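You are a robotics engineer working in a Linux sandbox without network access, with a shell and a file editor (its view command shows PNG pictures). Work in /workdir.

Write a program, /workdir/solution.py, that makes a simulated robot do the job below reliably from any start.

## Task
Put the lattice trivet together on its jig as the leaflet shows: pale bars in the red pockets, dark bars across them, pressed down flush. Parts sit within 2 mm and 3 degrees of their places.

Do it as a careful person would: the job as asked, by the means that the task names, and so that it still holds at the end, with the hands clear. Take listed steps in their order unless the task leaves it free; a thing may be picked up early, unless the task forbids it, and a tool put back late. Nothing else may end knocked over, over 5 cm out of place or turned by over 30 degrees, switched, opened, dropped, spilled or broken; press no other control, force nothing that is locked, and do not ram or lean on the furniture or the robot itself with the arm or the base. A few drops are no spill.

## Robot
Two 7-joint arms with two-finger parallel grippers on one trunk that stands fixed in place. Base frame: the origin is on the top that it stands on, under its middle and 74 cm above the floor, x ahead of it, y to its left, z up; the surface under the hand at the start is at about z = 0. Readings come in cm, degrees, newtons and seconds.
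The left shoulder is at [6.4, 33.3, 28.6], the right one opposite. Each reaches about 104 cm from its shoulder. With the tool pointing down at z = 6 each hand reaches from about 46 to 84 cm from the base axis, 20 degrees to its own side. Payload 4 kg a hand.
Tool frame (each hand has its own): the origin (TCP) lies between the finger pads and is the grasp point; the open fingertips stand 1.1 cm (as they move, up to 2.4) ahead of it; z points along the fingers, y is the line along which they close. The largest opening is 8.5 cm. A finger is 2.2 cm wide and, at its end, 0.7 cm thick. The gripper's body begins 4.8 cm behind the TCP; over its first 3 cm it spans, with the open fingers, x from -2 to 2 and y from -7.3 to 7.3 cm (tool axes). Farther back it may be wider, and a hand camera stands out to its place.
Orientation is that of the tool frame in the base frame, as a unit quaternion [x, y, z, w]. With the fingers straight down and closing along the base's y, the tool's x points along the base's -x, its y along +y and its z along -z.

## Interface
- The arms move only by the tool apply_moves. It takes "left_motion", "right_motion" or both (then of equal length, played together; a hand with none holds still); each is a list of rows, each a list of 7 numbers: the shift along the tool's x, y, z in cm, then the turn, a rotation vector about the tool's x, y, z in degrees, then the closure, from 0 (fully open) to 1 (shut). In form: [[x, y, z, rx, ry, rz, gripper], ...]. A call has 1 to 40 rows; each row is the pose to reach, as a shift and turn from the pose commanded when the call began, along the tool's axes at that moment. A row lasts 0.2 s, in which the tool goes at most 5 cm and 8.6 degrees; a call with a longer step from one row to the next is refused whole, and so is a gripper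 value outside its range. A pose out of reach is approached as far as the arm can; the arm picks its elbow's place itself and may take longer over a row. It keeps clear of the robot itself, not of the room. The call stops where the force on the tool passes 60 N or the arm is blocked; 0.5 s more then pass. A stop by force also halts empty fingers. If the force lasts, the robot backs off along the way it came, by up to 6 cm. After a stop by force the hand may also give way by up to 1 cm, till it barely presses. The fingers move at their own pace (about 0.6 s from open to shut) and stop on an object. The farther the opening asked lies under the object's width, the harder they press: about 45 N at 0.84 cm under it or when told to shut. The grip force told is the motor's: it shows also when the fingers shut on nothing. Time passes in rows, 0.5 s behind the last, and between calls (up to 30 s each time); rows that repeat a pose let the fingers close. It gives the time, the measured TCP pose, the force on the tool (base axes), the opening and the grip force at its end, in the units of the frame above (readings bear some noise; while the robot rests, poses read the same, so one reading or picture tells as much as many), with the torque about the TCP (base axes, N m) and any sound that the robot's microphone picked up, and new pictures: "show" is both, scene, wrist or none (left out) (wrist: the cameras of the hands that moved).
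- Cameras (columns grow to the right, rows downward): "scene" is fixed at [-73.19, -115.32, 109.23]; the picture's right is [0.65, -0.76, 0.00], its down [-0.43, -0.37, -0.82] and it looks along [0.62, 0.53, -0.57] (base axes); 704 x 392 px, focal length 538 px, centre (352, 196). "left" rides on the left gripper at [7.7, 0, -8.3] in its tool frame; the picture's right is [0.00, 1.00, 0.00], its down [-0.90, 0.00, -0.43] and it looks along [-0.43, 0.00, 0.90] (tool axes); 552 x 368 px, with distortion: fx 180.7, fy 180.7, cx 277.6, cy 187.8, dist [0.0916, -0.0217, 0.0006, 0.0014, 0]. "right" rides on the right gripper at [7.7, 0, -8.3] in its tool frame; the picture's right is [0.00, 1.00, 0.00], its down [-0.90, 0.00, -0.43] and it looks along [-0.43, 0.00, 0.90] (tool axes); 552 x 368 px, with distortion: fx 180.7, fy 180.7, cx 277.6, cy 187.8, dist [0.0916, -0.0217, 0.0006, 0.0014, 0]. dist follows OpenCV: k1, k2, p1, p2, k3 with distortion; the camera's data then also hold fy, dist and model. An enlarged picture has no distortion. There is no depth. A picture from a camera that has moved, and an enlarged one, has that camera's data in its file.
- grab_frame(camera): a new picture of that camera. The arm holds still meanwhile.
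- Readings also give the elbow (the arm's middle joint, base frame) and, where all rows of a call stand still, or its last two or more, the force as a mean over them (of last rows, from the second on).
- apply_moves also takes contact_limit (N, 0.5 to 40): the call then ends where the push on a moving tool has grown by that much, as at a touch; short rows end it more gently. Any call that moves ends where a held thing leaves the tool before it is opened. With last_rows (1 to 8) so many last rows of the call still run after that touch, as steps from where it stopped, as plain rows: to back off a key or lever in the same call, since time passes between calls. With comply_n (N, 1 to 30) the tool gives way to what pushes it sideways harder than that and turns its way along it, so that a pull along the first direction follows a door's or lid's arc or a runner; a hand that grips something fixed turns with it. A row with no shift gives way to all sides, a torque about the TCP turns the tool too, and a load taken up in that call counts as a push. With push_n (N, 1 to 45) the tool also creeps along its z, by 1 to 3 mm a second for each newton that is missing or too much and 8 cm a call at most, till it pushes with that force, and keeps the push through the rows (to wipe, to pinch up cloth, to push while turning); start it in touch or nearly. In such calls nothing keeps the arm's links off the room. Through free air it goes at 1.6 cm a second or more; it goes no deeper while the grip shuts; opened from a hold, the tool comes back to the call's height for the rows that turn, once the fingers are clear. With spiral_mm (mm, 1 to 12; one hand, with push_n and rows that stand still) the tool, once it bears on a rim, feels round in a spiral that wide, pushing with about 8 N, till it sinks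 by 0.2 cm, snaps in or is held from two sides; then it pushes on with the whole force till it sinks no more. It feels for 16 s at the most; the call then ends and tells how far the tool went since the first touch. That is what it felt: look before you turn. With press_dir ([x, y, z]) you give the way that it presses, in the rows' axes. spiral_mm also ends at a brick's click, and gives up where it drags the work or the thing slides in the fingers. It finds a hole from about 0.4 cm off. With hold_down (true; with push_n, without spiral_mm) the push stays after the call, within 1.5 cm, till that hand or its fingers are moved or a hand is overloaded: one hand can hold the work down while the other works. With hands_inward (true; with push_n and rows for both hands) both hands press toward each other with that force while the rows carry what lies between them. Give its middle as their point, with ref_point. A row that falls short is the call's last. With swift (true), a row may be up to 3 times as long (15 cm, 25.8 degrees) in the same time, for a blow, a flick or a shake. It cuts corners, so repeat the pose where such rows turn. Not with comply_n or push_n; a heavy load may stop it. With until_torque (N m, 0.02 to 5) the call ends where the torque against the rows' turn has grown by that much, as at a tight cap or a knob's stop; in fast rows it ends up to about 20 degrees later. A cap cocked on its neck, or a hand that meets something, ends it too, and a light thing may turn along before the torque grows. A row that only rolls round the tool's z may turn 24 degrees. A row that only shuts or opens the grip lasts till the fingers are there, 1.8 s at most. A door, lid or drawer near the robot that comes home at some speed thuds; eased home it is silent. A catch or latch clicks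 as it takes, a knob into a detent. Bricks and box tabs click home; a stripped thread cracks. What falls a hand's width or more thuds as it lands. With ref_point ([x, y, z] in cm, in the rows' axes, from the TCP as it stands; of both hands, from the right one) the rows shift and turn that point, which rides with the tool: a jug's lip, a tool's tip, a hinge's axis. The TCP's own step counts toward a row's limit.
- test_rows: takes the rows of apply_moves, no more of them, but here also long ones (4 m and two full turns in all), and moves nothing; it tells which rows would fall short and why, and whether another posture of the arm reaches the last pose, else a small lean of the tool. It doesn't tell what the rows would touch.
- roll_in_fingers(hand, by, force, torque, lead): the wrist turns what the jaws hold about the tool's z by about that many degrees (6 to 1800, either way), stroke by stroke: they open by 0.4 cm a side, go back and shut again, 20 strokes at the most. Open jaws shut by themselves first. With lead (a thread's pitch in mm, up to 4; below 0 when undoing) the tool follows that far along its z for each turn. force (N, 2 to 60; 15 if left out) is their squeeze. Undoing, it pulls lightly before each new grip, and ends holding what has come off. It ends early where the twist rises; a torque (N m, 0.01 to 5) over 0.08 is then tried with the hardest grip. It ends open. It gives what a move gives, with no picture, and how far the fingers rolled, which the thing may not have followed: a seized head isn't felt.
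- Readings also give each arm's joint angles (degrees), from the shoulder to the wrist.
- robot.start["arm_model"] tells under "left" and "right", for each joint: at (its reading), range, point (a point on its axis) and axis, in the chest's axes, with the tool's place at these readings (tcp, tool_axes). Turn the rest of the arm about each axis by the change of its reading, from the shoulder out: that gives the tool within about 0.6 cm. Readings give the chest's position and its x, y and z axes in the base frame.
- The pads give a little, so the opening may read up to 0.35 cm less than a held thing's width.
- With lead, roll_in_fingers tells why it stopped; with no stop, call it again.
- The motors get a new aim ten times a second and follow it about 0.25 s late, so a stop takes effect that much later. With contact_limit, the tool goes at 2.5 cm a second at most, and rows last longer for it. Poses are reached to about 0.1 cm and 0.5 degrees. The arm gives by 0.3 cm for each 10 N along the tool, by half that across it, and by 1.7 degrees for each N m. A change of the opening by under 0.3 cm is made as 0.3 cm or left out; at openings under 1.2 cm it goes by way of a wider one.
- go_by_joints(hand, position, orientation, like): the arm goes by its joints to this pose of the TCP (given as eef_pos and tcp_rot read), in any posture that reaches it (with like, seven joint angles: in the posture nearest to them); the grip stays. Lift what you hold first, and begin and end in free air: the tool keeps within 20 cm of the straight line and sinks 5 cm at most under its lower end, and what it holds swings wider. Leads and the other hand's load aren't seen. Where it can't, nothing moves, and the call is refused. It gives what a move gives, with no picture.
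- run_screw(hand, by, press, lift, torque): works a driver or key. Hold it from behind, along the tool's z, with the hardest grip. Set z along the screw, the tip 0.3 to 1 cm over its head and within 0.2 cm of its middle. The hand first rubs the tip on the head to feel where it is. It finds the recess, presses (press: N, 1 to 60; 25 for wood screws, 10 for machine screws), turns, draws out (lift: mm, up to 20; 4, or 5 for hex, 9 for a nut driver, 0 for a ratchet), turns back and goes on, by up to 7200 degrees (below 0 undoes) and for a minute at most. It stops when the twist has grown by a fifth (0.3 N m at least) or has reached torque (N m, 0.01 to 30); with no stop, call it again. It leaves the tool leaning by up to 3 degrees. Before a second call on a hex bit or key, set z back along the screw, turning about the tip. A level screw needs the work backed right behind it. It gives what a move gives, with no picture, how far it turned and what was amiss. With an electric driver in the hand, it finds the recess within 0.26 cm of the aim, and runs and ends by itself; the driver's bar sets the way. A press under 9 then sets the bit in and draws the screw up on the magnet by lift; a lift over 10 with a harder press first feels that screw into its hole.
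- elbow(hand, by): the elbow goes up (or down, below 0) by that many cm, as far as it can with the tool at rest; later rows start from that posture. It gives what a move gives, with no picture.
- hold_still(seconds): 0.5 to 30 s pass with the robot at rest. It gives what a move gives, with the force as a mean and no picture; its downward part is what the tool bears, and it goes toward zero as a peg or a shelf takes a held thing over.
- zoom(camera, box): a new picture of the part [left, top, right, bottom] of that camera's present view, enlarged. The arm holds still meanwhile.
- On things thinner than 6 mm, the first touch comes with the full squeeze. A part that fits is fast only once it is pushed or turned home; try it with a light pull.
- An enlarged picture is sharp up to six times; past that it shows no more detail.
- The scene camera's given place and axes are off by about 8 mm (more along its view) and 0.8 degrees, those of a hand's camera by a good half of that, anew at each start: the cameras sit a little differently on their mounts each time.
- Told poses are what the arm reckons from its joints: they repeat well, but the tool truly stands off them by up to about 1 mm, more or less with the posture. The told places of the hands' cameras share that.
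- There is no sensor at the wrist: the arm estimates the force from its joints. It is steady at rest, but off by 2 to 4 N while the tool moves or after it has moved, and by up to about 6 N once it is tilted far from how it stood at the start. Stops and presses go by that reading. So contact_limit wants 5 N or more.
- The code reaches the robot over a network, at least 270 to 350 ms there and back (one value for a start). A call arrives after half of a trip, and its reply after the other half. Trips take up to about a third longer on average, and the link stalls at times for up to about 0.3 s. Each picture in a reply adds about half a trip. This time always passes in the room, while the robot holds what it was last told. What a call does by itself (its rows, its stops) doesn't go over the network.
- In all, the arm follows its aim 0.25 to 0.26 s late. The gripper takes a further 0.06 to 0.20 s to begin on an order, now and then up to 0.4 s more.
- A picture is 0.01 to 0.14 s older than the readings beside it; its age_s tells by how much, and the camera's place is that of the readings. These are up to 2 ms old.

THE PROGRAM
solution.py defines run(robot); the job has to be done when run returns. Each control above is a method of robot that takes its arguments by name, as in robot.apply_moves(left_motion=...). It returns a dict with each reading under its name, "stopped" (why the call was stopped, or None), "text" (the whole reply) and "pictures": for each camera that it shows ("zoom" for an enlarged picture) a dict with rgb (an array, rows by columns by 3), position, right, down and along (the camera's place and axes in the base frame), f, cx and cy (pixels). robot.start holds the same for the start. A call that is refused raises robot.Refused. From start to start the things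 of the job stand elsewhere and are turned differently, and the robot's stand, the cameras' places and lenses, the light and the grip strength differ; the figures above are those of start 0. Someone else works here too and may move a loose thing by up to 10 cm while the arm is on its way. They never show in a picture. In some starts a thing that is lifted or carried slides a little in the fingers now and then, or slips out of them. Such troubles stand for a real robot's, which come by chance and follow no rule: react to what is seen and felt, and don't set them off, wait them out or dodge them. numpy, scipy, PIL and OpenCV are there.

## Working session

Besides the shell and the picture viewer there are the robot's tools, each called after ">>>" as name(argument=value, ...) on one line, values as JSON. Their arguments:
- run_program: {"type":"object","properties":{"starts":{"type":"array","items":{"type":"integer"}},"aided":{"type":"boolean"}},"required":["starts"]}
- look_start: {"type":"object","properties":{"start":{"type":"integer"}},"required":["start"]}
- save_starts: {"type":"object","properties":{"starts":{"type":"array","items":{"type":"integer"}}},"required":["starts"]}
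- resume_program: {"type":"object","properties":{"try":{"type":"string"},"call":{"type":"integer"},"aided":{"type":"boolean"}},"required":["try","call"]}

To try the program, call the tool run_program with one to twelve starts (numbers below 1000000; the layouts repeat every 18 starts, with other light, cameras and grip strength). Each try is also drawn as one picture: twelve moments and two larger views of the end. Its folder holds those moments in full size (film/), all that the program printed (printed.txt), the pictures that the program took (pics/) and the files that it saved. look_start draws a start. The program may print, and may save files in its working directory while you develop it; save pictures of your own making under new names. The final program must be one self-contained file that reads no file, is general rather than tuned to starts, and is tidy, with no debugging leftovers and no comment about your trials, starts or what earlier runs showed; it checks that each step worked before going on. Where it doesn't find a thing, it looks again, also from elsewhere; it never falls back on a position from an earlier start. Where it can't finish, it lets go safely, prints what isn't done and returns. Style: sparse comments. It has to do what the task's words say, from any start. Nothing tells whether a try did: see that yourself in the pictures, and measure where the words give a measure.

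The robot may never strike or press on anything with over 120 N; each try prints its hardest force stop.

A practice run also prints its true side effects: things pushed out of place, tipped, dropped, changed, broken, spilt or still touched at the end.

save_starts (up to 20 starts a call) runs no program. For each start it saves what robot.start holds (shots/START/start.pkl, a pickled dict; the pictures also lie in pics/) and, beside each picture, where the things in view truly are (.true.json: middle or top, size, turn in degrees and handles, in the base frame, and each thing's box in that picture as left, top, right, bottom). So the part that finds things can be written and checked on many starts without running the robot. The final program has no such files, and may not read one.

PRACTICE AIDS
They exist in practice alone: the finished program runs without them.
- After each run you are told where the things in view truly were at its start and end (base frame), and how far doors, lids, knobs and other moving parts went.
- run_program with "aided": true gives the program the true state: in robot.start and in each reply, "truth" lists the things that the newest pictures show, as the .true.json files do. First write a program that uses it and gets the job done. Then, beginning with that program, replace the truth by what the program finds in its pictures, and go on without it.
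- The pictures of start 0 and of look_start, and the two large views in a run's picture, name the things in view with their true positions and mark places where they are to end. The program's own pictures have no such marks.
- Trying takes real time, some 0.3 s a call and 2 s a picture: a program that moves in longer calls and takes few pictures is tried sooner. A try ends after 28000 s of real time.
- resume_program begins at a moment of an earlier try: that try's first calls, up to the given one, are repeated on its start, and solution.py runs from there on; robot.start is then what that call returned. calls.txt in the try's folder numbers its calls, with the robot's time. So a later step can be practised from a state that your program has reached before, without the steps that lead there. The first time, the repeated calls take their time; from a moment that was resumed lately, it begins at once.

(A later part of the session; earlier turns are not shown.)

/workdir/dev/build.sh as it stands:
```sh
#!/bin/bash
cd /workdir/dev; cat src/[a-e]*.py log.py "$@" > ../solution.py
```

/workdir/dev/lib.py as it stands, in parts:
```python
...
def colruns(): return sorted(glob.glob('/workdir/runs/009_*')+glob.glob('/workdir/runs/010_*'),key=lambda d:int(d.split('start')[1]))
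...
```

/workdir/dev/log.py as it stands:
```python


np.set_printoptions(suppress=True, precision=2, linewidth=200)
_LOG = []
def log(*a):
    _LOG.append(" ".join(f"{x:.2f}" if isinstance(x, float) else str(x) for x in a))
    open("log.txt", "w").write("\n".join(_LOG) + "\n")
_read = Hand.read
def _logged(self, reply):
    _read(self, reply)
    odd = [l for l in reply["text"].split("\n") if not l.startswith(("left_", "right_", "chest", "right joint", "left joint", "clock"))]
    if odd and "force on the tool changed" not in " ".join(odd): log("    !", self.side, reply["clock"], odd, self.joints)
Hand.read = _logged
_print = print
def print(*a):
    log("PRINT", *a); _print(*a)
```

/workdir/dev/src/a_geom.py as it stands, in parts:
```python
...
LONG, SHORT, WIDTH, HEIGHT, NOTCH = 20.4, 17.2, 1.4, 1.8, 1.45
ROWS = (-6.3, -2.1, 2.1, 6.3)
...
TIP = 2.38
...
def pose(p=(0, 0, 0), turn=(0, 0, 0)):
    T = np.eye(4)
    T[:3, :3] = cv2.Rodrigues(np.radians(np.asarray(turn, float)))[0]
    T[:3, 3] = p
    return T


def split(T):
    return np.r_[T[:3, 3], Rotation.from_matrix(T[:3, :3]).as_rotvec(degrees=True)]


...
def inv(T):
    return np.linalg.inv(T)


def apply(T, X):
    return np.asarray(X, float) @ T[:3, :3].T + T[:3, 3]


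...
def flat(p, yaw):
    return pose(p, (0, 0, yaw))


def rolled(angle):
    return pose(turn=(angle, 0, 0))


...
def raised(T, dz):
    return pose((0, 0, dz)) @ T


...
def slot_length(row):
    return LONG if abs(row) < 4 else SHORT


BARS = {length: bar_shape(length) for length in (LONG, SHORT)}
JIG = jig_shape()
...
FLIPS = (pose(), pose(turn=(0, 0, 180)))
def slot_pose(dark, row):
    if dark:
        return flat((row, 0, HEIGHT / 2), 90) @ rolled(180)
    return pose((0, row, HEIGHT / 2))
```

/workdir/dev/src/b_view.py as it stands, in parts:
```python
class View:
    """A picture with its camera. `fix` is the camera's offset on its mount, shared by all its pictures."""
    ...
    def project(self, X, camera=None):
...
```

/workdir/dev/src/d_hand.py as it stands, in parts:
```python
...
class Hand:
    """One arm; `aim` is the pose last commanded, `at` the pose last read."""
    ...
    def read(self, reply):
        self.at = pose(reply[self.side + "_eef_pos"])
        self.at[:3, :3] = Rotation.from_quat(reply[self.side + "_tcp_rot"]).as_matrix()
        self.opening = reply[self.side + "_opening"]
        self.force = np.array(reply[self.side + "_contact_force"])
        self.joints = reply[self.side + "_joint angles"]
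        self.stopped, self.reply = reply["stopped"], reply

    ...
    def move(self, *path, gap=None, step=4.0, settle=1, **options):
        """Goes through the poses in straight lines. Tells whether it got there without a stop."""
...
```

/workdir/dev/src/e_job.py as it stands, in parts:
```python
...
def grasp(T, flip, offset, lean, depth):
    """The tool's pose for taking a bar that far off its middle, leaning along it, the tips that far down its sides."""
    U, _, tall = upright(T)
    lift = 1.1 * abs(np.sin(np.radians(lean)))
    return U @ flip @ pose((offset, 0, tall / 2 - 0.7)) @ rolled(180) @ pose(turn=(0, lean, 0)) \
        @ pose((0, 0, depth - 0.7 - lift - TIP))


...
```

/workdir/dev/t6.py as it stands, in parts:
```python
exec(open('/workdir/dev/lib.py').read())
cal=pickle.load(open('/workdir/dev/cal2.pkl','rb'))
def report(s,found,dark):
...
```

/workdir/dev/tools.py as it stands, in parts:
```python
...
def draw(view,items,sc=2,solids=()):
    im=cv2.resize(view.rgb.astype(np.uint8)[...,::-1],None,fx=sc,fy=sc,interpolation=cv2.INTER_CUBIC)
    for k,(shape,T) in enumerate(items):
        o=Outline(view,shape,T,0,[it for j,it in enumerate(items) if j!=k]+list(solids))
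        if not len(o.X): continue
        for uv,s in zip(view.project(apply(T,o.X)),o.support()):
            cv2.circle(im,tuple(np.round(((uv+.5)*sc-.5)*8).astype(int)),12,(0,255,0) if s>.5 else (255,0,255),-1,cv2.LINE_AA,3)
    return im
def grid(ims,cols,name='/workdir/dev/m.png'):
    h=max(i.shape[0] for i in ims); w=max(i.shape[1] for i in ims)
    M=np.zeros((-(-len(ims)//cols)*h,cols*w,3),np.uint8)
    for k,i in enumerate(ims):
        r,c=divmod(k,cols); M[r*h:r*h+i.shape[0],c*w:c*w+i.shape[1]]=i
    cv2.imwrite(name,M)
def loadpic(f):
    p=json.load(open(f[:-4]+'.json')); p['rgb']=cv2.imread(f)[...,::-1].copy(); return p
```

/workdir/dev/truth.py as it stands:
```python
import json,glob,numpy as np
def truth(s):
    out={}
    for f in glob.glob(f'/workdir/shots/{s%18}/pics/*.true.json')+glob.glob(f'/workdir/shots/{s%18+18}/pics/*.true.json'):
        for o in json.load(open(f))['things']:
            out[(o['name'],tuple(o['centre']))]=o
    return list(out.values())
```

>>> resume_program(try="011_start17", call=137, aided=true)

```text
start 17: the program ran to its end; ended at 266 s after 12 calls; force stops 0; side effects: trivet dark is still touched; trivet pale is still touched; picture: runs/012_start17/film.png
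truly, at the start (base frame, cm): short maple bar middle [14.6, 10.4, 2.3], turned -45.0 degrees; long maple bar middle [11.0, 6.7, 2.3], turned -45.0 degrees; long maple bar middle [20.2, 24.0, 2.3], turned 166.0 degrees; short maple bar middle [18.3, 14.1, 2.3], turned -45.0 degrees; short walnut bar middle [49.3, -19.6, 2.3], turned 45.0 degrees; long walnut bar middle [45.6, -15.9, 2.3], turned 45.0 degrees; long walnut bar middle [56.6, -26.9, 2.3], turned 45.0 degrees; short walnut bar middle [53.0, -23.3, 2.3], turned 45.0 degrees; trivet leaflet middle [63.4, 20.8, 13.3], turned -59.0 degrees; trivet jig middle [35.4, -2.8, 2.5], turned -45.0 degrees; trivet board middle [36.8, -1.4, 1.1], turned -45.0 degrees
truly, at the end (base frame, cm): short maple bar middle [40.0, 1.8, 4.1], turned -45.0 degrees; long maple bar middle [34.0, -4.1, 4.1], turned -45.0 degrees; long maple bar middle [37.0, -1.1, 4.1], turned 135.0 degrees; short maple bar middle [31.1, -7.1, 4.1], turned -45.0 degrees; short walnut bar middle [49.3, -19.6, 2.3], turned 45.0 degrees; long walnut bar middle [33.9, -1.3, 4.6], turned 45.0 degrees; long walnut bar middle [56.6, -26.9, 2.3], turned 45.0 degrees; short walnut bar middle [53.0, -23.3, 2.3], turned 45.0 degrees; trivet jig middle [35.4, -2.8, 2.5], turned -45.0 degrees; trivet board middle [36.8, -1.4, 1.1], turned -45.0 degrees; trivet leaflet middle [63.4, 20.8, 13.3], turned -59.0 degrees; folded orange t-shirt middle [26.3, 51.8, 3.1], turned 136.0 degrees; folded orange t-shirt middle [25.1, 51.6, 1.0], turned 134.0 degrees; toy mallet middle [44.0, 58.3, 1.7], turned 135.0 degrees
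```

```bash
cd /workdir; cat runs/012_start17/log.txt | cut -c1-200; ls runs/012_start17/pics
```

```text
    ! right 245.30 ['taken'] [50.0, 33.2, 2.1, 109.2, -1.5, 37.7, -2.0]
   T short maple bar [39.8, 1.6, 3.9] -45.00 0
   T long maple bar [33.9, -4.2, 3.9] -45.00 0
   T long maple bar [36.9, -1.4, 3.9] 135.00 0
   T short maple bar [30.9, -7.3, 3.9] -45.00 0
   T long walnut bar [33.7, -1.5, 6.0] 45.00 180
   T trivet jig [35.4, -2.8, 2.5] -45.00 0
   T trivet leaflet [63.4, 20.8, 13.3] -59.00 0
8 [ 0.05  0.   -0.87 -0.   -0.   -0.  ] [-0.6 -0.3  0.9] [-0.07, -0.07, 0.19] 1.41
12 [ 0.02  0.02 -0.87 -0.   -0.   -0.  ] [0.5 1.6 0.4] [-0.3, 0.17, 0.02] 1.41
   T short maple bar [39.8, 1.6, 3.9] -45.00 0
   T long maple bar [33.9, -4.3, 3.9] -45.00 0
   T long maple bar [36.9, -1.4, 3.9] 135.00 0
   T short maple bar [30.9, -7.3, 3.9] -45.00 0
   T long walnut bar [33.8, -1.5, 4.8] 45.00 180
   T trivet jig [35.4, -2.8, 2.5] -45.00 0
   T trivet leaflet [63.4, 20.8, 13.3] -59.00 0
16 [ 0.06  0.02 -0.87 -0.   -0.   -0.  ] [-0.6  0.7  0.1] [-0.26, -0.08, -0.06] 1.41
   T short maple bar [39.8, 1.6, 3.9] -45.00 0
   T long maple bar [33.9, -4.3, 3.9] -45.00 0
   T long maple bar [36.9, -1.4, 3.9] 135.00 0
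   T short maple bar [30.9, -7.3, 3.9] -45.00 0
   T long walnut bar [33.8, -1.5, 4.8] 45.00 180
   T trivet jig [35.4, -2.8, 2.5] -45.00 0
   T trivet leaflet [63.4, 20.8, 13.3] -59.00 0
22 [ 0.07  0.03 -0.86 -0.04  0.11  0.11] [-1.6  0.8  1.8] [-0.19, -0.11, 0.07] 1.41
   T short maple bar [39.9, 1.6, 3.9] -45.00 2
   T long maple bar [33.9, -4.3, 3.9] -45.00 0
   T long maple bar [36.9, -1.3, 3.9] 135.00 0
   T short maple bar [30.9, -7.3, 3.9] -45.00 0
   T long walnut bar [33.8, -1.5, 4.8] 45.00 180
   T trivet jig [35.4, -2.8, 2.5] -45.00 0
   T trivet leaflet [63.4, 20.8, 13.3] -59.00 0
30 [ 0.31 -0.01 -0.34 -0.05  0.72  0.11] [-2.4 -2.  28.4] [-0.22, -0.03, 0.11] 1.41
   T short maple bar [40.0, 1.8, 4.1] -45.00 25
   T long maple bar [34.0, -4.2, 4.1] -45.00 25
   T long maple bar [37.0, -1.2, 4.1] 135.00 27
   T short maple bar [31.1, -7.1, 4.1] -45.00 28
   T long walnut bar [33.9, -1.3, 4.6] 45.00 180
   T trivet jig [35.4, -2.8, 2.5] -45.00 0
   T trivet leaflet [63.4, 20.8, 13.3] -59.00 0
40 [ 0.32 -0.02 -0.33 -0.05  0.72  0.11] [-2.4 -1.8 28.3] [-0.21, -0.03, 0.1] 1.41
   T short maple bar [40.0, 1.8, 4.1] -45.00 25
   T long maple bar [34.0, -4.1, 4.1] -45.00 25
   T long maple bar [37.0, -1.2, 4.1] 135.00 27
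   T short maple bar [31.1, -7.1, 4.1] -45.00 28
   T long walnut bar [33.9, -1.3, 4.6] 45.00 180
   T trivet jig [35.4, -2.8, 2.5] -45.00 0
   T trivet leaflet [63.4, 20.8, 13.3] -59.00 0
166_right.json
166_right.png
167_right.json
167_right.png
170_right.json
170_right.png
172_right.json
172_right.png
175_right.json
175_right.png
177_right.json
177_right.png
179_right.json
179_right.png
```

```bash
cd /workdir; ls runs/011_start17/pics | head -150 | tr '\n' ' '; cat dev/tools.py dev/lib.py; sed -n 1,2p runs/011_start17/log.txt; sed -n 112,137p runs/011_start17/calls.txt | tr '\n' ';'
```

```text
000_left.json 000_left.png 000_right.json 000_right.png 000_scene.json 000_scene.png 011_right.json 011_right.png 014_right.json 014_right.png 016_right.json 016_right.png 019_right.json 019_right.png 021_right.json 021_right.png 024_right.json 024_right.png 026_right.json 026_right.png 029_right.json 029_right.png 031_right.json 031_right.png 034_right.json 034_right.png 036_right.json 036_right.png 042_right.json 042_right.png 044_right.json 044_right.png 049_right.json 049_right.png 052_right.json 052_right.png 054_right.json 054_right.png 056_right.json 056_right.png 059_right.json 059_right.png 070_right.json 070_right.png 073_right.json 073_right.png 078_right.json 078_right.png 080_right.json 080_right.png 082_right.json 082_right.png 092_right.json 092_right.png 094_right.json 094_right.png 099_right.json 099_right.png 1000_right.json 1000_right.png 1002_right.json 1002_right.png 1005_right.json 1005_right.png 1007_right.json 1007_right.png 1011_right.json 1011_right.png 1013_right.json 1013_right.png 101_right.json 101_right.png 1020_right.json 1020_right.png 1022_right.json 1022_right.png 1024_right.json 1024_right.png 1026_right.json 1026_right.png 1028_right.json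 1028_right.png 1030_right.json 1030_right.png 1034_right.json 1034_right.png 1036_right.json 1036_right.png 103_right.json 103_right.png 1040_right.json 1040_right.png 1042_right.json 1042_right.png 1049_right.json 1049_right.png 1051_right.json 1051_right.png 1053_right.json 1053_right.png 1055_right.json 1055_right.png 1057_right.json 1057_right.png 1059_right.json 1059_right.png 106_right.json 106_right.png 108_right.json 108_right.png 117_right.json 117_right.png 119_right.json 119_right.png 124_right.json 124_right.png 126_right.json 126_right.png 128_right.json 128_right.png 131_right.json 131_right.png 133_right.json 133_right.png 141_right.json 141_right.png 143_right.json 143_right.png 146_right.json 146_right.png 149_right.json 149_right.png 151_right.json 151_right.png 156_right.json 156_right.png 158_right.json 158_right.png 160_right.json 160_right.png 162_right.json 162_right.png 165_right.json 165_right.png 168_right.json 168_right.png 170_right.json 170_right.png 174_right.json 174_right.png import pickle,sys,json,glob,os
np.set_printoptions(suppress=True,precision=3,linewidth=170)
def draw(view,items,sc=2,solids=()):
    im=cv2.resize(view.rgb.astype(np.uint8)[...,::-1],None,fx=sc,fy=sc,interpolation=cv2.INTER_CUBIC)
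    for k,(shape,T) in enumerate(items):
        o=Outline(view,shape,T,0,[it for j,it in enumerate(items) if j!=k]+list(solids))
        if not len(o.X): continue
        for uv,s in zip(view.project(apply(T,o.X)),o.support()):
            cv2.circle(im,tuple(np.round(((uv+.5)*sc-.5)*8).astype(int)),12,(0,255,0) if s>.5 else (255,0,255),-1,cv2.LINE_AA,3)
    return im
def grid(ims,cols,name='/workdir/dev/m.png'):
    h=max(i.shape[0] for i in ims); w=max(i.shape[1] for i in ims)
    M=np.zeros((-(-len(ims)//cols)*h,cols*w,3),np.uint8)
    for k,i in enumerate(ims):
        r,c=divmod(k,cols); M[r*h:r*h+i.shape[0],c*w:c*w+i.shape[1]]=i
    cv2.imwrite(name,M)
def loadpic(f):
    p=json.load(open(f[:-4]+'.json')); p['rgb']=cv2.imread(f)[...,::-1].copy(); return p
import glob as _g
for _f in sorted(_g.glob('/workdir/dev/src/[a-d]*.py'))+['/workdir/dev/tools.py','/workdir/dev/truth.py']: exec(open(_f).read())
import time
def colruns(): return sorted(glob.glob('/workdir/runs/009_*')+glob.glob('/workdir/runs/010_*'),key=lambda d:int(d.split('start')[1]))
def colviews(d):
    fs=sorted(glob.glob(d+'/pics/*right.png'))[1:]; fix=np.zeros(6)
    return [View(loadpic(f),fix,8.5 if k<11 else 3.4) for k,f in enumerate(fs)]
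jig 0.92 [ 35.38  -2.76   3.02   0.    -0.   135.17] [-0.32  0.1   1.7  -0.21  0.04  0.33]
jig 0.93 [ 35.38  -2.76   3.04   0.     0.   134.97] [-0.35  0.1   1.68 -0.24  0.03  0.56]
112 205.7 s apply_moves;113 207.3 s apply_moves;114 209.1 s apply_moves;115 213.7 s apply_moves;116 214.0 s grab_frame;117 217.0 s apply_moves;118 217.3 s grab_frame;119 220.3 s apply_moves;120 220.6 s grab_frame;121 223.0 s test_rows;122 228.1 s apply_moves;123 228.4 s grab_frame;124 230.0 s apply_moves;125 230.3 s grab_frame;126 232.7 s apply_moves;127 234.5 s apply_moves;128 236.1 s apply_moves;129 236.4 s grab_frame;130 239.1 s apply_moves;131 239.3 s grab_frame;132 241.2 s apply_moves;133 241.5 s grab_frame;134 243.1 s apply_moves;135 243.4 s grab_frame;136 245.1 s apply_moves;137 245.3 s grab_frame;
```

```bash
cd /workdir; cat > dev/t9.py <<'EOF'
exec(open('/workdir/dev/lib.py').read())
d='/workdir/runs/011_start17/pics/'
fix=np.array([-0.35,0.1,1.68,-0.24,0.03,0.56])
fs=sorted(glob.glob(d+'*right.png'),key=lambda f:int(os.path.basename(f).split('_')[0]))
for f in fs[30:48]:
    v=View(loadpic(f),fix,3.4); print(os.path.basename(f),split(v.tool@rolled(180)))
EOF
python3 dev/t9.py
```

```text
108_right.png [ 30.932  -7.138   6.503  -0.579  -0.093 135.022]
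117_right.png [ 14.571  10.528  11.156  -0.039   0.293 135.054]
119_right.png [ 14.687  10.516   6.298   0.066  -0.137 135.033]
124_right.png [ 14.701  10.474   9.032   0.027  -0.132 135.039]
126_right.png [ 39.857   1.792   9.047  -0.035  -0.154 135.024]
128_right.png [ 39.781   1.702   6.449   0.014   0.511 134.998]
131_right.png [ 39.883   1.722   6.537  -0.567  -0.211 134.992]
133_right.png [ 39.849   1.651   6.526   0.101  -0.103 135.005]
141_right.png [36.269 -1.696 17.182 -8.181 19.664 44.631]
143_right.png [36.729 -2.612 17.252 -0.03  20.698 -0.01 ]
146_right.png [ 36.319  -3.541  17.187   8.063  19.548 -44.336]
149_right.png [ 45.554 -15.713  11.14   -0.157  -0.065  44.701]
151_right.png [ 45.6   -15.848   6.289  -0.151  -0.073  45.182]
156_right.png [ 45.815 -15.718   9.109   0.164   0.305  45.195]
158_right.png [33.885 -1.176  9.001  0.102  0.212 45.138]
160_right.png [33.804 -1.275  7.866 -0.184 -0.278 45.123]
162_right.png [33.824 -1.285  7.868  0.135  0.12  45.122]
165_right.png [33.825 -1.296  7.881 -0.254  0.067 45.048]
```

```bash
cd /workdir; cat > dev/t9.py <<'EOF'
exec(open('/workdir/dev/lib.py').read())
d='/workdir/runs/011_start17/pics/'
fix=np.array([-0.35,0.1,1.68,-0.24,0.03,0.56])
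jig=flat((35.38,-2.76,3.04),134.97)
bar=flat((45.58,-15.81,2.3),45)@rolled(180)
ims=[]
v=View(loadpic(d+'149_right.png'),fix,3.4); ims.append(draw(v,[(BARS[LONG],bar)]))
v=View(loadpic(d+'151_right.png'),fix,3.4); ims.append(draw(v,[(BARS[LONG],bar)]))
hold=inv(grasp(bar,FLIPS[0],0,0,1.4))@bar if 0 else None
for n in (156,165):
    v=View(loadpic(d+f'{n}_right.png'),fix,1.4)
    T=v.tool@pose((0,0,TIP-.5))
    ims.append(draw(v,[(BARS[LONG],T),(JIG,jig)]+[(BARS[slot_length(r)],jig@slot_pose(False,r)) for r in ROWS]))
grid(ims,2)
EOF
python3 dev/t9.py
```

```text
(no output)
```

View /workdir/dev/m.png

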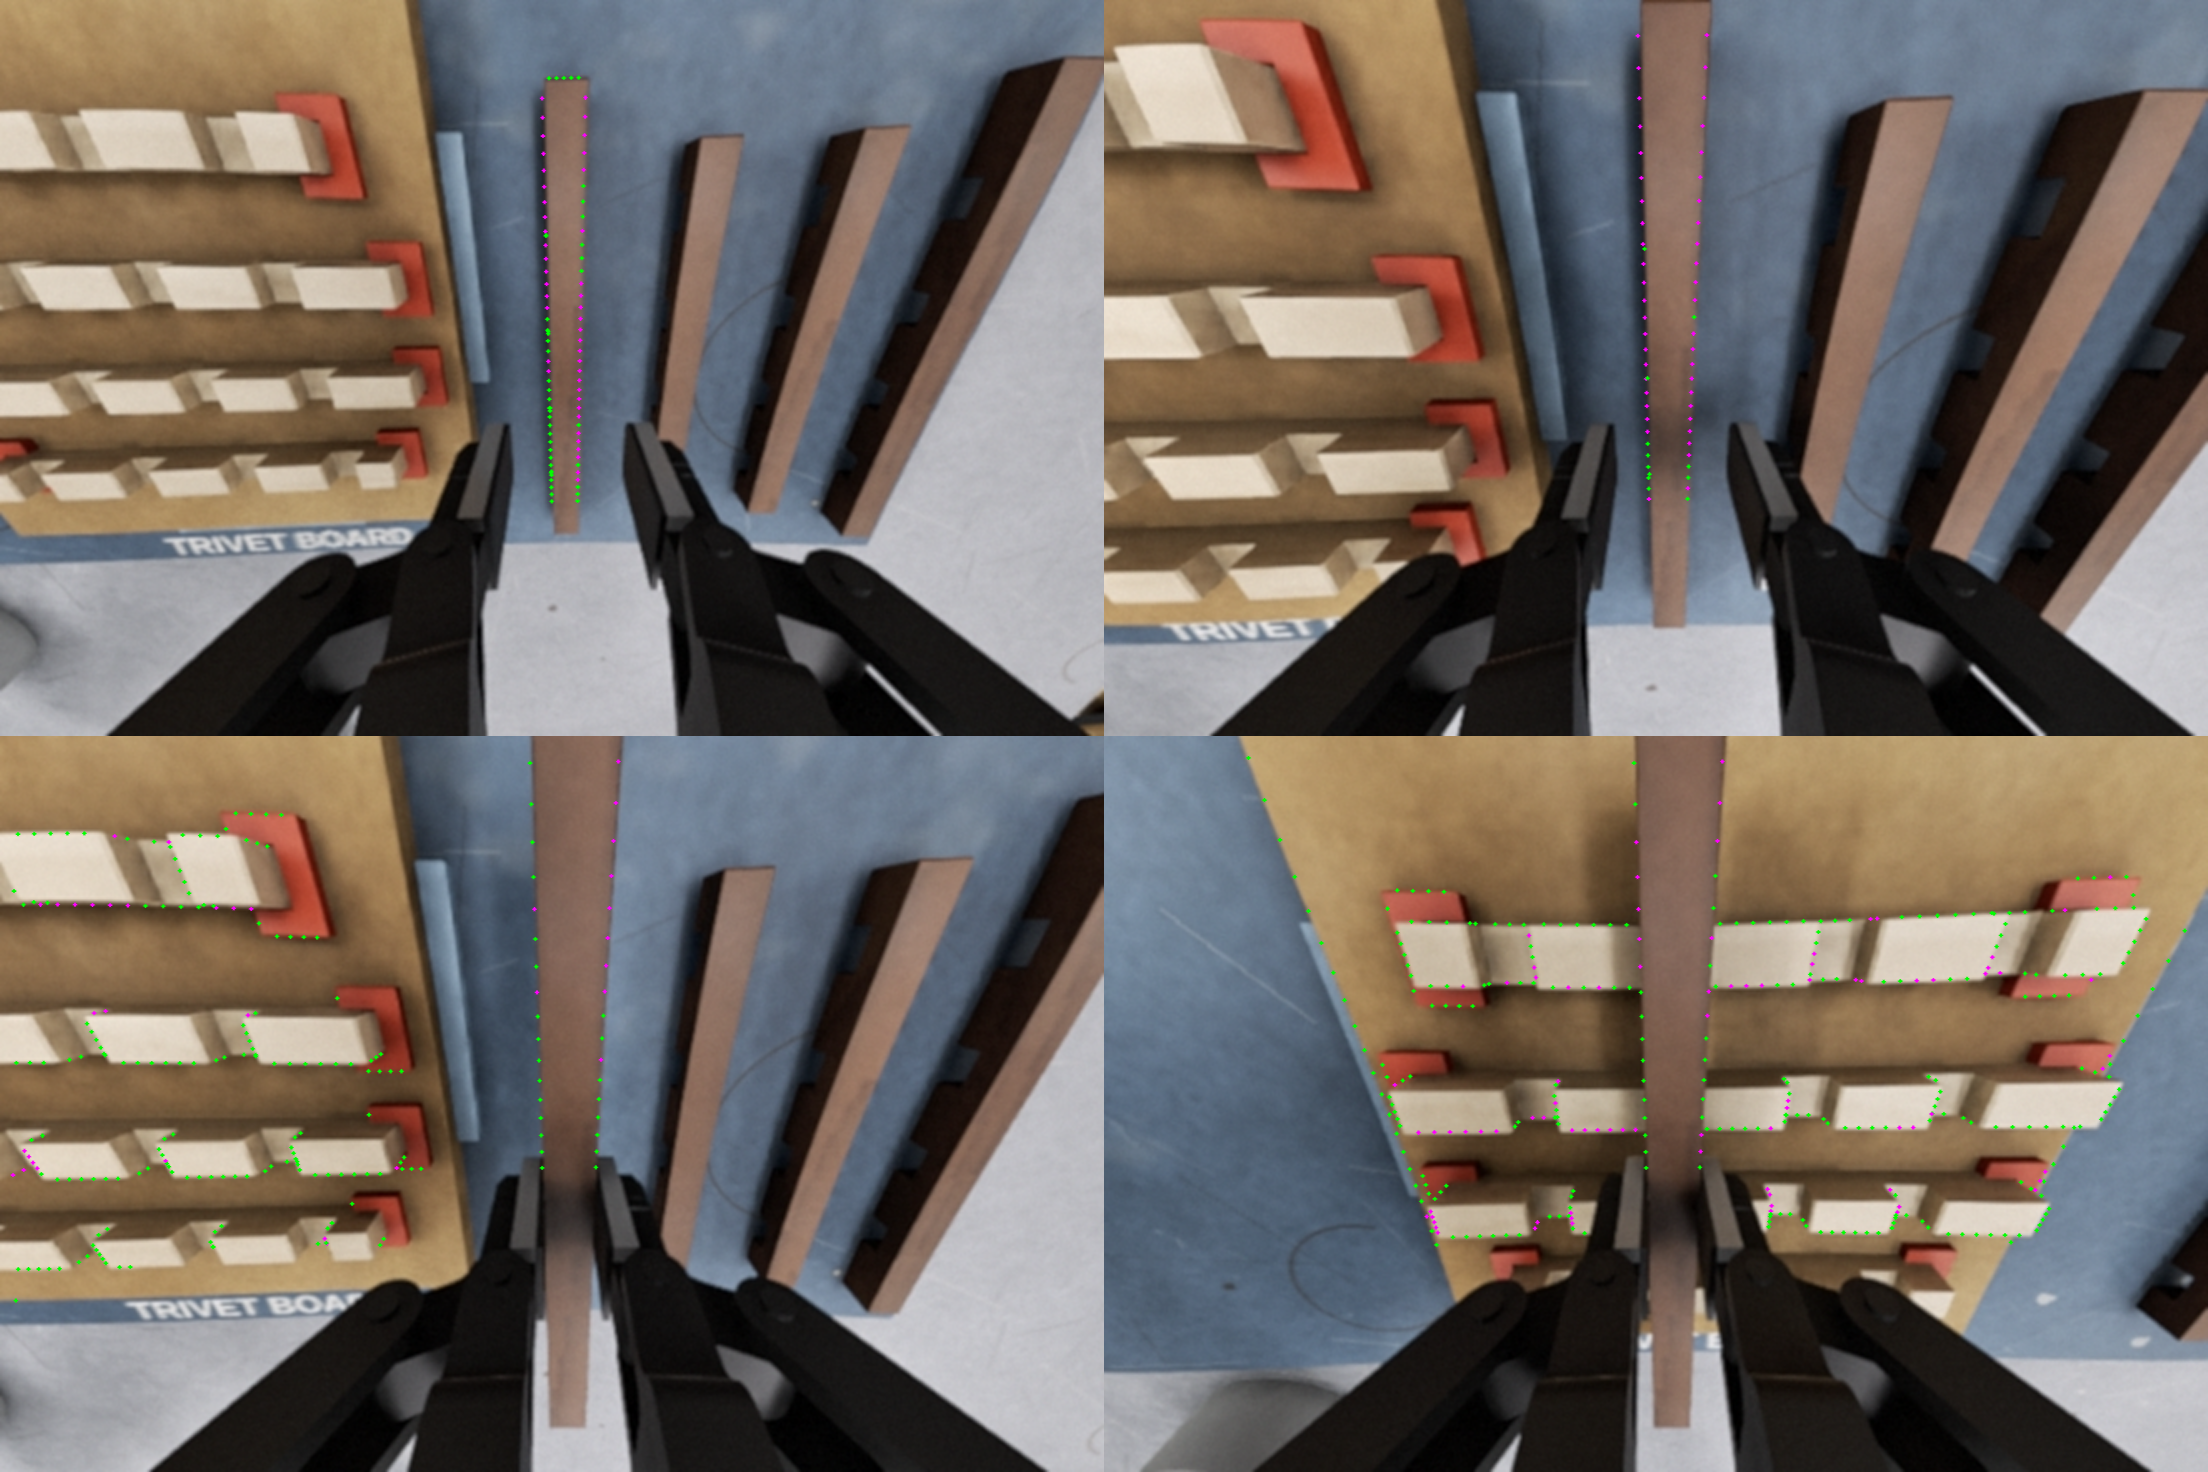

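```bash
cd /workdir; grep -n "walnut" runs/007_start7/printed.txt | head; awk '/long walnut 2.1/,0' runs/007_start7/printed.txt | grep -v hover | cut -c1-130 | head -70
```

```text
39:long walnut 2.1
51:long walnut -2.1
63:short walnut 6.3
73:short walnut -6.3
long walnut 2.1
  bar [ 45.492 -15.889   2.299 166.378  68.687  -0.003] 0.972405453887236
   grip jig-frame [-16.465   2.025   1.145  -0.165   0.07  -90.014] F [-2.  -1.4  0. ] open 1.4 None ['clock: 130.9']
  hold [ 0.057 -0.021  1.845 -0.006  0.082  0.183] 0.9 jig [ 0.032  0.038 -0.005  0.019  0.028  0.019] err [ 0.081 -0.063 -0.029 -
  hold [ 0.055 -0.027  1.841 -0.007  0.102  0.224] 0.9 jig [ 0.034  0.031 -0.001  0.003  0.026  0.041] err [-0.017 -0.016 -0.015  
  hold [ 0.055 -0.028  1.842 -0.007  0.112  0.232] 0.89 jig [0.027 0.025 0.002 0.01  0.033 0.03 ] err [-0.024 -0.017 -0.001  0.011
  hold [ 0.053 -0.025  1.837 -0.004  0.128  0.212] 0.88 jig [ 0.029  0.02  -0.006  0.022  0.025  0.038] err [ 0.036  0.08  -0.01  
   down jig-frame [  2.069   0.071   2.715  -0.116  -0.048 -89.609] F [-1.3 -0.9  0.2] open 1.4 stopped in row 17 (right hand): th
   more jig-frame [  2.076   0.064   2.715  -0.116  -0.048 -89.609] F [-2.8 -2.   8.3] open 1.4 None ['clock: 148.0']
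   more jig-frame [  2.069   0.043   2.705   0.119   0.05  -89.759] F [-4.5 -4.1 13.3] open 1.4 None ['clock: 149.4']
   open jig-frame [  2.069   0.043   2.715   0.119   0.05  -89.759] F [-1.5 -0.6 -0.1] open 2.6 None ['clock: 152.1']
long walnut -2.1
  bar [  56.587  -26.883    2.299 -166.409  -68.609    0.006] 0.9727656351738163
   grip jig-frame [-32.091   1.896   1.165   0.002   0.001 -90.12 ] F [-1.3 -2.2 -0.4] open 1.4 None ['clock: 163.3']
  hold [-0.019 -0.033  1.864 -0.021  0.051  0.142] 0.89 jig [ 0.013  0.012 -0.016  0.013  0.01  -0.025] err [-0.047 -0.115 -0.025 
  hold [-0.023 -0.027  1.853 -0.028  0.064  0.121] 0.91 jig [ 0.03   0.012 -0.015  0.013  0.002 -0.014] err [ 0.021  0.009 -0.014 
  hold [-0.019 -0.029  1.864 -0.041  0.023  0.16 ] 0.9 jig [ 0.016  0.003 -0.003  0.003  0.01  -0.018] err [-0.002  0.025 -0.002  
  hold [-0.018 -0.033  1.865 -0.054  0.013  0.202] 0.9 jig [ 0.03  -0.001 -0.022  0.006  0.007 -0.004] err [ 0.005  0.021  0.005 -
   down jig-frame [ -2.173  -0.044   2.765   0.002   0.001 -89.609] F [-1.9 -2.4  0.6] open 1.4 stopped in row 17 (right hand): th
   more jig-frame [ -2.173  -0.058   2.765  -0.047   0.119 -89.609] F [-3.4 -4.3  8. ] open 1.4 None ['clock: 181.1']
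   more jig-frame [ -2.166  -0.065   2.755  -0.047   0.119 -89.609] F [-4.9 -5.6 14.4] open 1.4 None ['clock: 182.6']
   open jig-frame [ -2.166  -0.065   2.755  -0.047   0.119 -89.609] F [-1.8 -2.7  0.8] open 2.6 None ['clock: 185.4']
short walnut 6.3
  bar [  49.187  -19.578    2.299 -166.388  -68.667   -0.   ] 0.9788517189618183
   grip jig-frame [-21.647   1.928   1.125   0.1    -0.234 -90.12 ] F [-1.  -2.   0.2] open 1.4 None ['clock: 195.5']
  hold [-0.006 -0.025  1.847 -0.009  0.069  0.266] 0.88 jig [ 0.02   0.017 -0.02   0.015  0.021  0.034] err [ 0.045 -0.125 -0.026 
  hold [-0.006 -0.036  1.848 -0.014  0.053  0.363] 0.86 jig [ 0.047  0.033 -0.019  0.016  0.022  0.053] err [ 0.009  0.005 -0.011 
   down jig-frame [  6.185   0.001   2.745   0.051  -0.116 -89.609] F [-2.8 -2.6  0. ] open 1.4 stopped in row 17 (right hand): th
   more jig-frame [  6.192  -0.034   2.745  -0.047   0.119 -89.759] F [-3.7 -4.3  5.8] open 1.4 None ['clock: 207.5']
   more jig-frame [  6.185  -0.041   2.735   0.002   0.001 -89.759] F [-4.4 -4.3 12.1] open 1.4 None ['clock: 209.2']
   open jig-frame [  6.178  -0.02    2.745   0.002   0.001 -89.759] F [-2.8 -2.7 -0.8] open 2.6 None ['clock: 211.9']
short walnut -6.3
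  bar [ 52.841 -23.282   2.299 166.4    68.637  -0.   ] 0.9794969895625669
   grip jig-frame [-26.852   2.007   1.155  -0.165   0.07  -90.12 ] F [-2.5 -0.9  0.4] open 1.4 None ['clock: 223.1']
  hold [ 0.082 -0.024  1.897 -0.009 -0.086 -0.047] 0.82 jig [ 0.031 -0.019 -0.015 -0.004 -0.018 -0.003] err [ 0.036 -0.118 -0.02  
  hold [ 0.082 -0.034  1.893 -0.014 -0.095  0.149] 0.88 jig [ 0.04  -0.025 -0.015  0.003 -0.013  0.027] err [-0.012 -0.001 -0.008 
  hold [ 0.082 -0.029  1.89  -0.012 -0.094  0.096] 0.85 jig [ 0.038 -0.025 -0.004 -0.006 -0.01   0.002] err [ 0.029  0.087  0.029 
  hold [ 0.081 -0.035  1.89  -0.016 -0.109  0.214] 0.84 jig [ 0.044 -0.011 -0.011 -0.005 -0.013 -0.005] err [-0.022 -0.009  0.025 
   down jig-frame [ -6.339   0.061   2.765  -0.047   0.119 -89.759] F [-1.1 -1.1 -0.3] open 1.4 stopped in row 17 (right hand): th
   more jig-frame [ -6.339   0.033   2.755  -0.047   0.119 -89.653] F [-1.4 -1.7  3.1] open 1.4 None ['clock: 238.9']
   more jig-frame [ -6.338   0.019   2.755  -0.047   0.119 -89.653] F [-3.8 -3.3 10.7] open 1.4 None ['clock: 240.4']
   open jig-frame [ -6.339   0.033   2.755  -0.047   0.119 -89.653] F [-1.  -1.  -1.6] open 2.6 None ['clock: 243.0']
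```

```bash
cd /workdir; cat > dev/x1.py <<'EOF'

def run(robot):
    R = Hand(robot, "right"); R.gap = 0
    seat = raised(R.aim, -2.05)
    def truth():
        r = robot.grab_frame(camera="right")
        log("   T", [(o["centre"], o.get("tilt")) for o in r.get("truth", []) if 10 > o["centre"][2] > 3.5])
    def rep(tag): log(tag, split(inv(seat) @ R.at), R.force, R.reply["right_ft_torque"])
    trials = [(x, 0, 0) for x in (0.05, 0.1, 0.15, 0.2, 0.25, 0.3, 0.35, 0.4)] + [(0.2, y, 0) for y in (0.05, -0.05, 0.1, -0.1, 0.15, -0.15)] + [(0.2, 0, a) for a in (0.4, -0.4, 0.8, -0.8)]
    for k, (x, y, a) in enumerate(trials):
        T = seat @ pose((x, y, 0), (0, 0, a))
        R.move(raised(R.aim, seat[2, 3] + 2.05 - R.aim[2, 3]), raised(T, 2.05), step=0.5, settle=2)
        h = split(inv(seat) @ R.at)
        R.move(raised(T, -0.3), step=0.15, contact_limit=8); rep(f"{x,y,a} hover {h[[0,1,5]]}")
        if k % 4 == 3: truth()
EOF
dev/build.sh x1.py
```

```text
(no output)
```

>>> resume_program(try="011_start17", call=137, aided=true)

```text
start 17: the program ran to its end; ended at 347 s after 40 calls; force stops 0; side effects: trivet dark is still touched; picture: runs/013_start17/film.png
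truly, at the start (base frame, cm): short maple bar middle [14.6, 10.4, 2.3], turned -45.0 degrees; long maple bar middle [11.0, 6.7, 2.3], turned -45.0 degrees; long maple bar middle [20.2, 24.0, 2.3], turned 166.0 degrees; short maple bar middle [18.3, 14.1, 2.3], turned -45.0 degrees; short walnut bar middle [49.3, -19.6, 2.3], turned 45.0 degrees; long walnut bar middle [45.6, -15.9, 2.3], turned 45.0 degrees; long walnut bar middle [56.6, -26.9, 2.3], turned 45.0 degrees; short walnut bar middle [53.0, -23.3, 2.3], turned 45.0 degrees; trivet leaflet middle [63.4, 20.8, 13.3], turned -59.0 degrees; trivet jig middle [35.4, -2.8, 2.5], turned -45.0 degrees; trivet board middle [36.8, -1.4, 1.1], turned -45.0 degrees
truly, at the end (base frame, cm): short maple bar middle [39.8, 1.6, 3.9], turned -45.0 degrees; long maple bar middle [33.9, -4.3, 3.9], turned -45.0 degrees; long maple bar middle [36.8, -1.4, 3.9], turned 135.0 degrees; short maple bar middle [30.9, -7.3, 3.9], turned -45.0 degrees; short walnut bar middle [49.3, -19.6, 2.3], turned 45.0 degrees; long walnut bar middle [33.9, -1.3, 4.8], turned 46.0 degrees; long walnut bar middle [56.6, -26.9, 2.3], turned 45.0 degrees; short walnut bar middle [53.0, -23.3, 2.3], turned 45.0 degrees; trivet jig middle [35.4, -2.8, 2.5], turned -45.0 degrees; trivet board middle [36.8, -1.4, 1.1], turned -45.0 degrees; trivet leaflet middle [63.4, 20.8, 13.3], turned -59.0 degrees; folded orange t-shirt middle [26.3, 51.8, 3.1], turned 136.0 degrees; folded orange t-shirt middle [25.1, 51.6, 1.0], turned 134.0 degrees; toy mallet middle [44.0, 58.3, 1.7], turned 135.0 degrees
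```

```bash
cd /workdir; cat runs/013_start17/log.txt | cut -c1-200
```

```text
    ! right 245.30 ['taken'] [50.0, 33.2, 2.1, 109.2, -1.5, 37.7, -2.0]
(0.05, 0, 0) hover [-0.01  0.01 -0.  ] [ 0.08  0.   -0.86 -0.   -0.   -0.  ] [-1.   0.   2.6] [0.02, -0.14, 0.05]
(0.1, 0, 0) hover [ 0.04  0.03 -0.  ] [ 0.07  0.02 -0.89 -0.   -0.   -0.  ] [-0.9  0.9  1.6] [-0.19, -0.18, 0.06]
(0.15, 0, 0) hover [ 0.09 -0.02 -0.  ] [ 0.17  0.01 -0.87 -0.   -0.   -0.  ] [-1.5  1.   2.2] [-0.17, -0.18, 0.08]
(0.2, 0, 0) hover [ 0.09  0.01 -0.  ] [ 0.12  0.03 -0.87 -0.   -0.   -0.  ] [-1.1 -0.3  2.2] [0.2, -0.09, 0.08]
   T [([39.8, 1.6, 3.9], 0), ([33.9, -4.3, 3.9], 0), ([36.9, -1.3, 3.9], 0), ([30.9, -7.3, 3.9], 0), ([33.8, -1.4, 4.8], 180)]
(0.25, 0, 0) hover [ 0.21 -0.02 -0.  ] [ 0.25  0.01  0.02 -0.   -0.   -0.  ] [0.3 0.7 2.3] [-0.09, 0.05, 0.13]
(0.3, 0, 0) hover [ 0.32 -0.02 -0.  ] [ 0.29  0.02 -0.83  0.04 -0.11 -0.  ] [-1.1  0.4  1.6] [-0.28, -0.19, 0.09]
(0.35, 0, 0) hover [ 0.4   0.03 -0.  ] [ 0.36  0.05 -0.86 -0.   -0.   -0.  ] [-1.5 -0.4  1.5] [-0.01, -0.12, -0.07]
(0.4, 0, 0) hover [ 0.35  0.03 -0.  ] [ 0.41  0.03 -1.41 -0.   -0.   -0.  ] [-0.4 -0.4  0.2] [0.02, 0.08, 0.07]
   T [([39.9, 1.6, 3.9], 0), ([33.9, -4.3, 3.9], 0), ([36.9, -1.3, 3.9], 1), ([30.9, -7.3, 3.9], 0), ([34.0, -1.2, 5.4], 180)]
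(0.2, 0.05, 0) hover [ 0.18  0.05 -0.  ] [ 0.21  0.04  0.02  0.11  0.04 -0.  ] [-1.2  1.   6. ] [-0.27, 0.05, 0.13]
(0.2, -0.05, 0) hover [ 0.18 -0.08 -0.  ] [ 0.21 -0.06  0.03 -0.   -0.   -0.  ] [-0.2  1.2  1.7] [-0.01, 0.04, 0.11]
(0.2, 0.1, 0) hover [ 0.21  0.11 -0.  ] [ 0.19  0.1  -0.85 -0.   -0.   -0.  ] [-0.8  0.2  1.5] [0.19, 0.01, 0.06]
(0.2, -0.1, 0) hover [ 0.19 -0.06 -0.  ] [ 0.25 -0.07  0.03 -0.   -0.   -0.  ] [-1.2  1.   2.7] [-0.09, -0.17, 0.05]
   T [([39.8, 1.7, 3.9], 0), ([33.8, -4.3, 3.9], 0), ([36.8, -1.3, 3.9], 0), ([30.9, -7.3, 3.9], 0), ([33.8, -1.3, 3.9], 180)]
(0.2, 0.15, 0) hover [ 0.18  0.11 -0.  ] [ 0.21  0.17 -0.86 -0.   -0.   -0.  ] [-0.4  0.2  1.4] [-0.04, 0.01, 0.21]
(0.2, -0.15, 0) hover [ 0.14 -0.14 -0.  ] [ 0.18 -0.17 -0.86 -0.   -0.   -0.  ] [-1.   0.   1.3] [0.05, -0.1, 0.21]
(0.2, 0, 0.4) hover [ 0.14 -0.04  0.47] [ 0.19  0.02  0.03  0.   -0.    0.47] [0.9 1.7 5.7] [-0.01, 0.24, 0.12]
(0.2, 0, -0.4) hover [ 0.12 -0.01 -0.41] [ 0.19  0.02 -0.81 -0.02 -0.26 -0.41] [-0.1  0.6  2.2] [-0.05, -0.06, 0.13]
   T [([39.8, 1.6, 3.9], 0), ([33.9, -4.3, 3.9], 0), ([36.8, -1.4, 3.9], 0), ([30.9, -7.3, 3.9], 0), ([33.9, -1.4, 4.8], 179)]
(0.2, 0, 0.8) hover [0.13 0.04 0.72] [ 0.19 -0.02  0.03  0.12  0.3   0.62] [-1.   1.4  2. ] [-0.15, -0.11, 0.3]
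(0.2, 0, -0.8) hover [ 0.2  -0.03 -0.66] [ 0.22  0.   -0.88 -0.05  0.11 -0.66] [-1.2  0.2  1.2] [0.04, -0.29, 0.13]
```

```bash
cd /workdir; cat > dev/t9.py <<'EOF'
exec(open('/workdir/dev/lib.py').read())
cal=pickle.load(open('/workdir/dev/cal2.pkl','rb'))
print(type(cal)); 
ims=[]
items=[]
for k,v in (cal.items() if isinstance(cal,dict) else enumerate(cal)):
    print(k,[np.round(x,2) if np.size(x)<7 else '' for x in v])
for d in colruns():
    fs=sorted(glob.glob(d+'/pics/*right.png'))
    im=cv2.imread(fs[-1])[170:,150:410].copy(); cv2.putText(im,d.split('start')[1],(5,20),0,.7,(0,0,255),2); ims.append(im)
grid(ims,5)
EOF
python3 dev/t9.py
```

```text
<class 'dict'>
0 ['', array([ 0.34,  0.44, -0.78, -0.01, -0.51,  0.29])]
1 ['', array([-0.01, -0.33,  0.06, -0.14, -0.09,  0.02])]
2 ['', array([-0.09, -0.22,  0.79, -0.18, -0.51,  0.01])]
3 ['', array([-0.03, -0.44, -0.36, -0.18, -0.06, -0.41])]
4 ['', array([-0.03,  0.1 ,  0.89,  0.03,  0.2 , -0.34])]
8 ['', array([ 0.48, -0.33,  0.1 , -0.01,  0.35, -0.33])]
9 ['', array([-0.53, -0.34,  0.92,  0.18, -0.1 ,  0.41])]
10 ['', array([-0.12,  0.17, -0.34,  0.13,  0.7 , -0.14])]
12 ['', array([-0.05, -0.18,  0.07, -0.28,  0.01, -0.03])]
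13 ['', array([ 0.21,  0.04, -0.92,  0.12,  0.42, -0.38])]
15 ['', array([ 0.13,  0.11, -0.03, -0.29, -0.04, -0.48])]
16 ['', array([-0.03,  0.38,  0.3 , -0.29,  0.26, -0.04])]
29 ['', array([-0.05,  0.26, -0.07,  0.6 , -0.1 , -0.23])]
32 ['', array([-0.08,  0.06,  1.17, -0.09, -0.18,  0.12])]
```

View /workdir/dev/m.png

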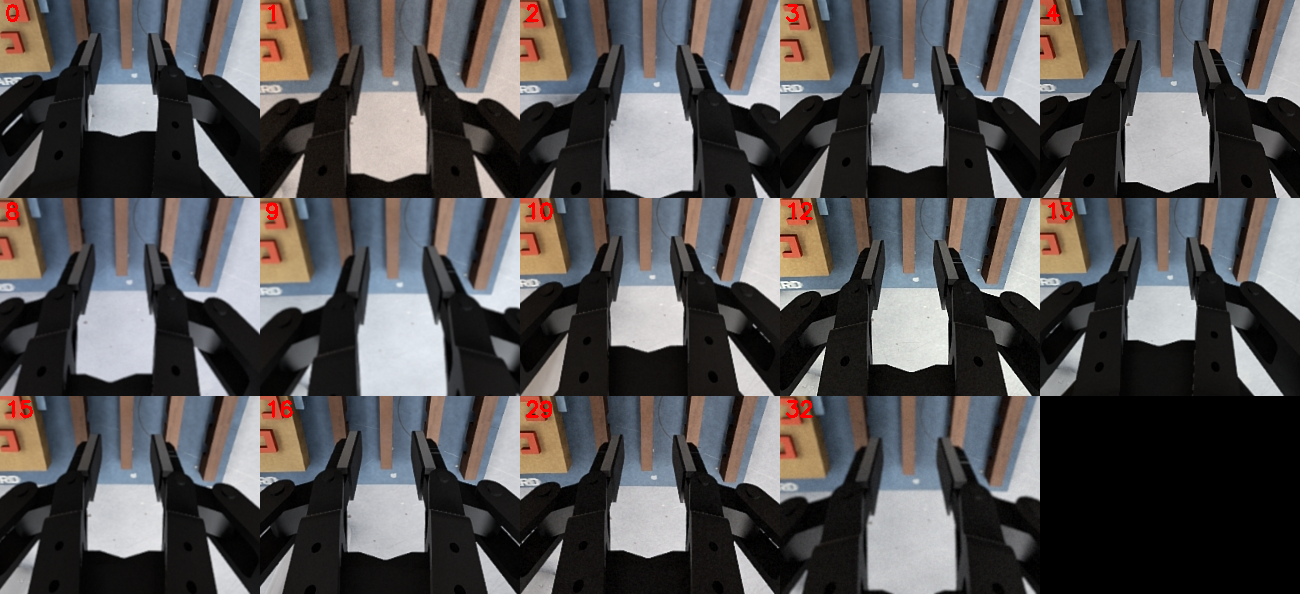

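```bash
cd /workdir; cat > dev/t9.py <<'EOF'
exec(open('/workdir/dev/lib.py').read())
from scipy.optimize import least_squares
cal=pickle.load(open('/workdir/dev/cal2.pkl','rb'))
rows={0:301,13:312,10:318,15:325,1:345,4:353,2:359,3:337,8:346,12:336,16:324,29:324}
V={}
for d in colruns():
    s=int(d.split('start')[1]); fs=sorted(glob.glob(d+'/pics/*right.png'))
    V[s]=View(loadpic(fs[-1]),cal[s][1],3.4)
f=lambda p:[V[s].project(apply(V[s].tool,(p[0],0.9,p[1])))[1]-r for s,r in rows.items()]
r=least_squares(f,[2,-5]); print(r.x,np.round(f(r.x),1))
for s,v in V.items():
    T=v.tool@pose((0,0,TIP-1.4))
    print(s,v.f,[v.project(apply(T,(x,0,0)))[1].round() for x in (10.2,8.6,-8.6,-10.2)],v.project(apply(v.tool,(r.x[0],0,r.x[1])))[1].round(), split(v.tool)[:3])
EOF
python3 dev/t9.py
```

```text
[ 0.629 -4.725] [ 0.8 -0.8  0.6  0.4 -2.3  0.1  1.9 -1.6 -1.6  1.2  0.3  0.5]
0 180.7 [np.float64(30.0), np.float64(76.0), np.float64(305.0), np.float64(317.0)] 302.0 [ 25.963 -43.69   12.236]
1 180.7 [np.float64(32.0), np.float64(82.0), np.float64(321.0), np.float64(333.0)] 342.0 [ 52.702 -23.057  12.281]
2 180.7 [np.float64(9.0), np.float64(68.0), np.float64(327.0), np.float64(339.0)] 360.0 [ 25.895 -43.669  12.236]
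3 180.7 [np.float64(44.0), np.float64(90.0), np.float64(319.0), np.float64(330.0)] 335.0 [ 30.977 -43.61   12.036]
4 180.7 [np.float64(-3.0), np.float64(58.0), np.float64(324.0), np.float64(337.0)] 353.0 [ 49.323 -19.661  12.257]
8 180.7 [np.float64(31.0), np.float64(82.0), np.float64(322.0), np.float64(334.0)] 344.0 [ 49.261 -19.692  12.295]
9 180.7 [np.float64(11.0), np.float64(70.0), np.float64(332.0), np.float64(344.0)] 372.0 [ 49.316 -19.599  12.259]
10 180.7 [np.float64(29.0), np.float64(77.0), np.float64(313.0), np.float64(325.0)] 319.0 [ 26.003 -43.728  12.287]
12 180.7 [np.float64(26.0), np.float64(78.0), np.float64(319.0), np.float64(331.0)] 337.0 [ 49.226 -19.592  12.309]
13 180.7 [np.float64(44.0), np.float64(87.0), np.float64(309.0), np.float64(321.0)] 311.0 [ 49.254 -19.644  12.281]
15 180.7 [np.float64(21.0), np.float64(72.0), np.float64(314.0), np.float64(326.0)] 325.0 [ 49.317 -19.659  12.232]
16 180.7 [np.float64(4.0), np.float64(60.0), np.float64(313.0), np.float64(326.0)] 324.0 [ 30.973 -43.626  12.229]
29 180.7 [np.float64(23.0), np.float64(73.0), np.float64(316.0), np.float64(328.0)] 324.0 [ 49.205 -19.59   12.26 ]
32 180.7 [np.float64(-12.0), np.float64(53.0), np.float64(327.0), np.float64(340.0)] 363.0 [ 45.889 -15.96   12.333]
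```

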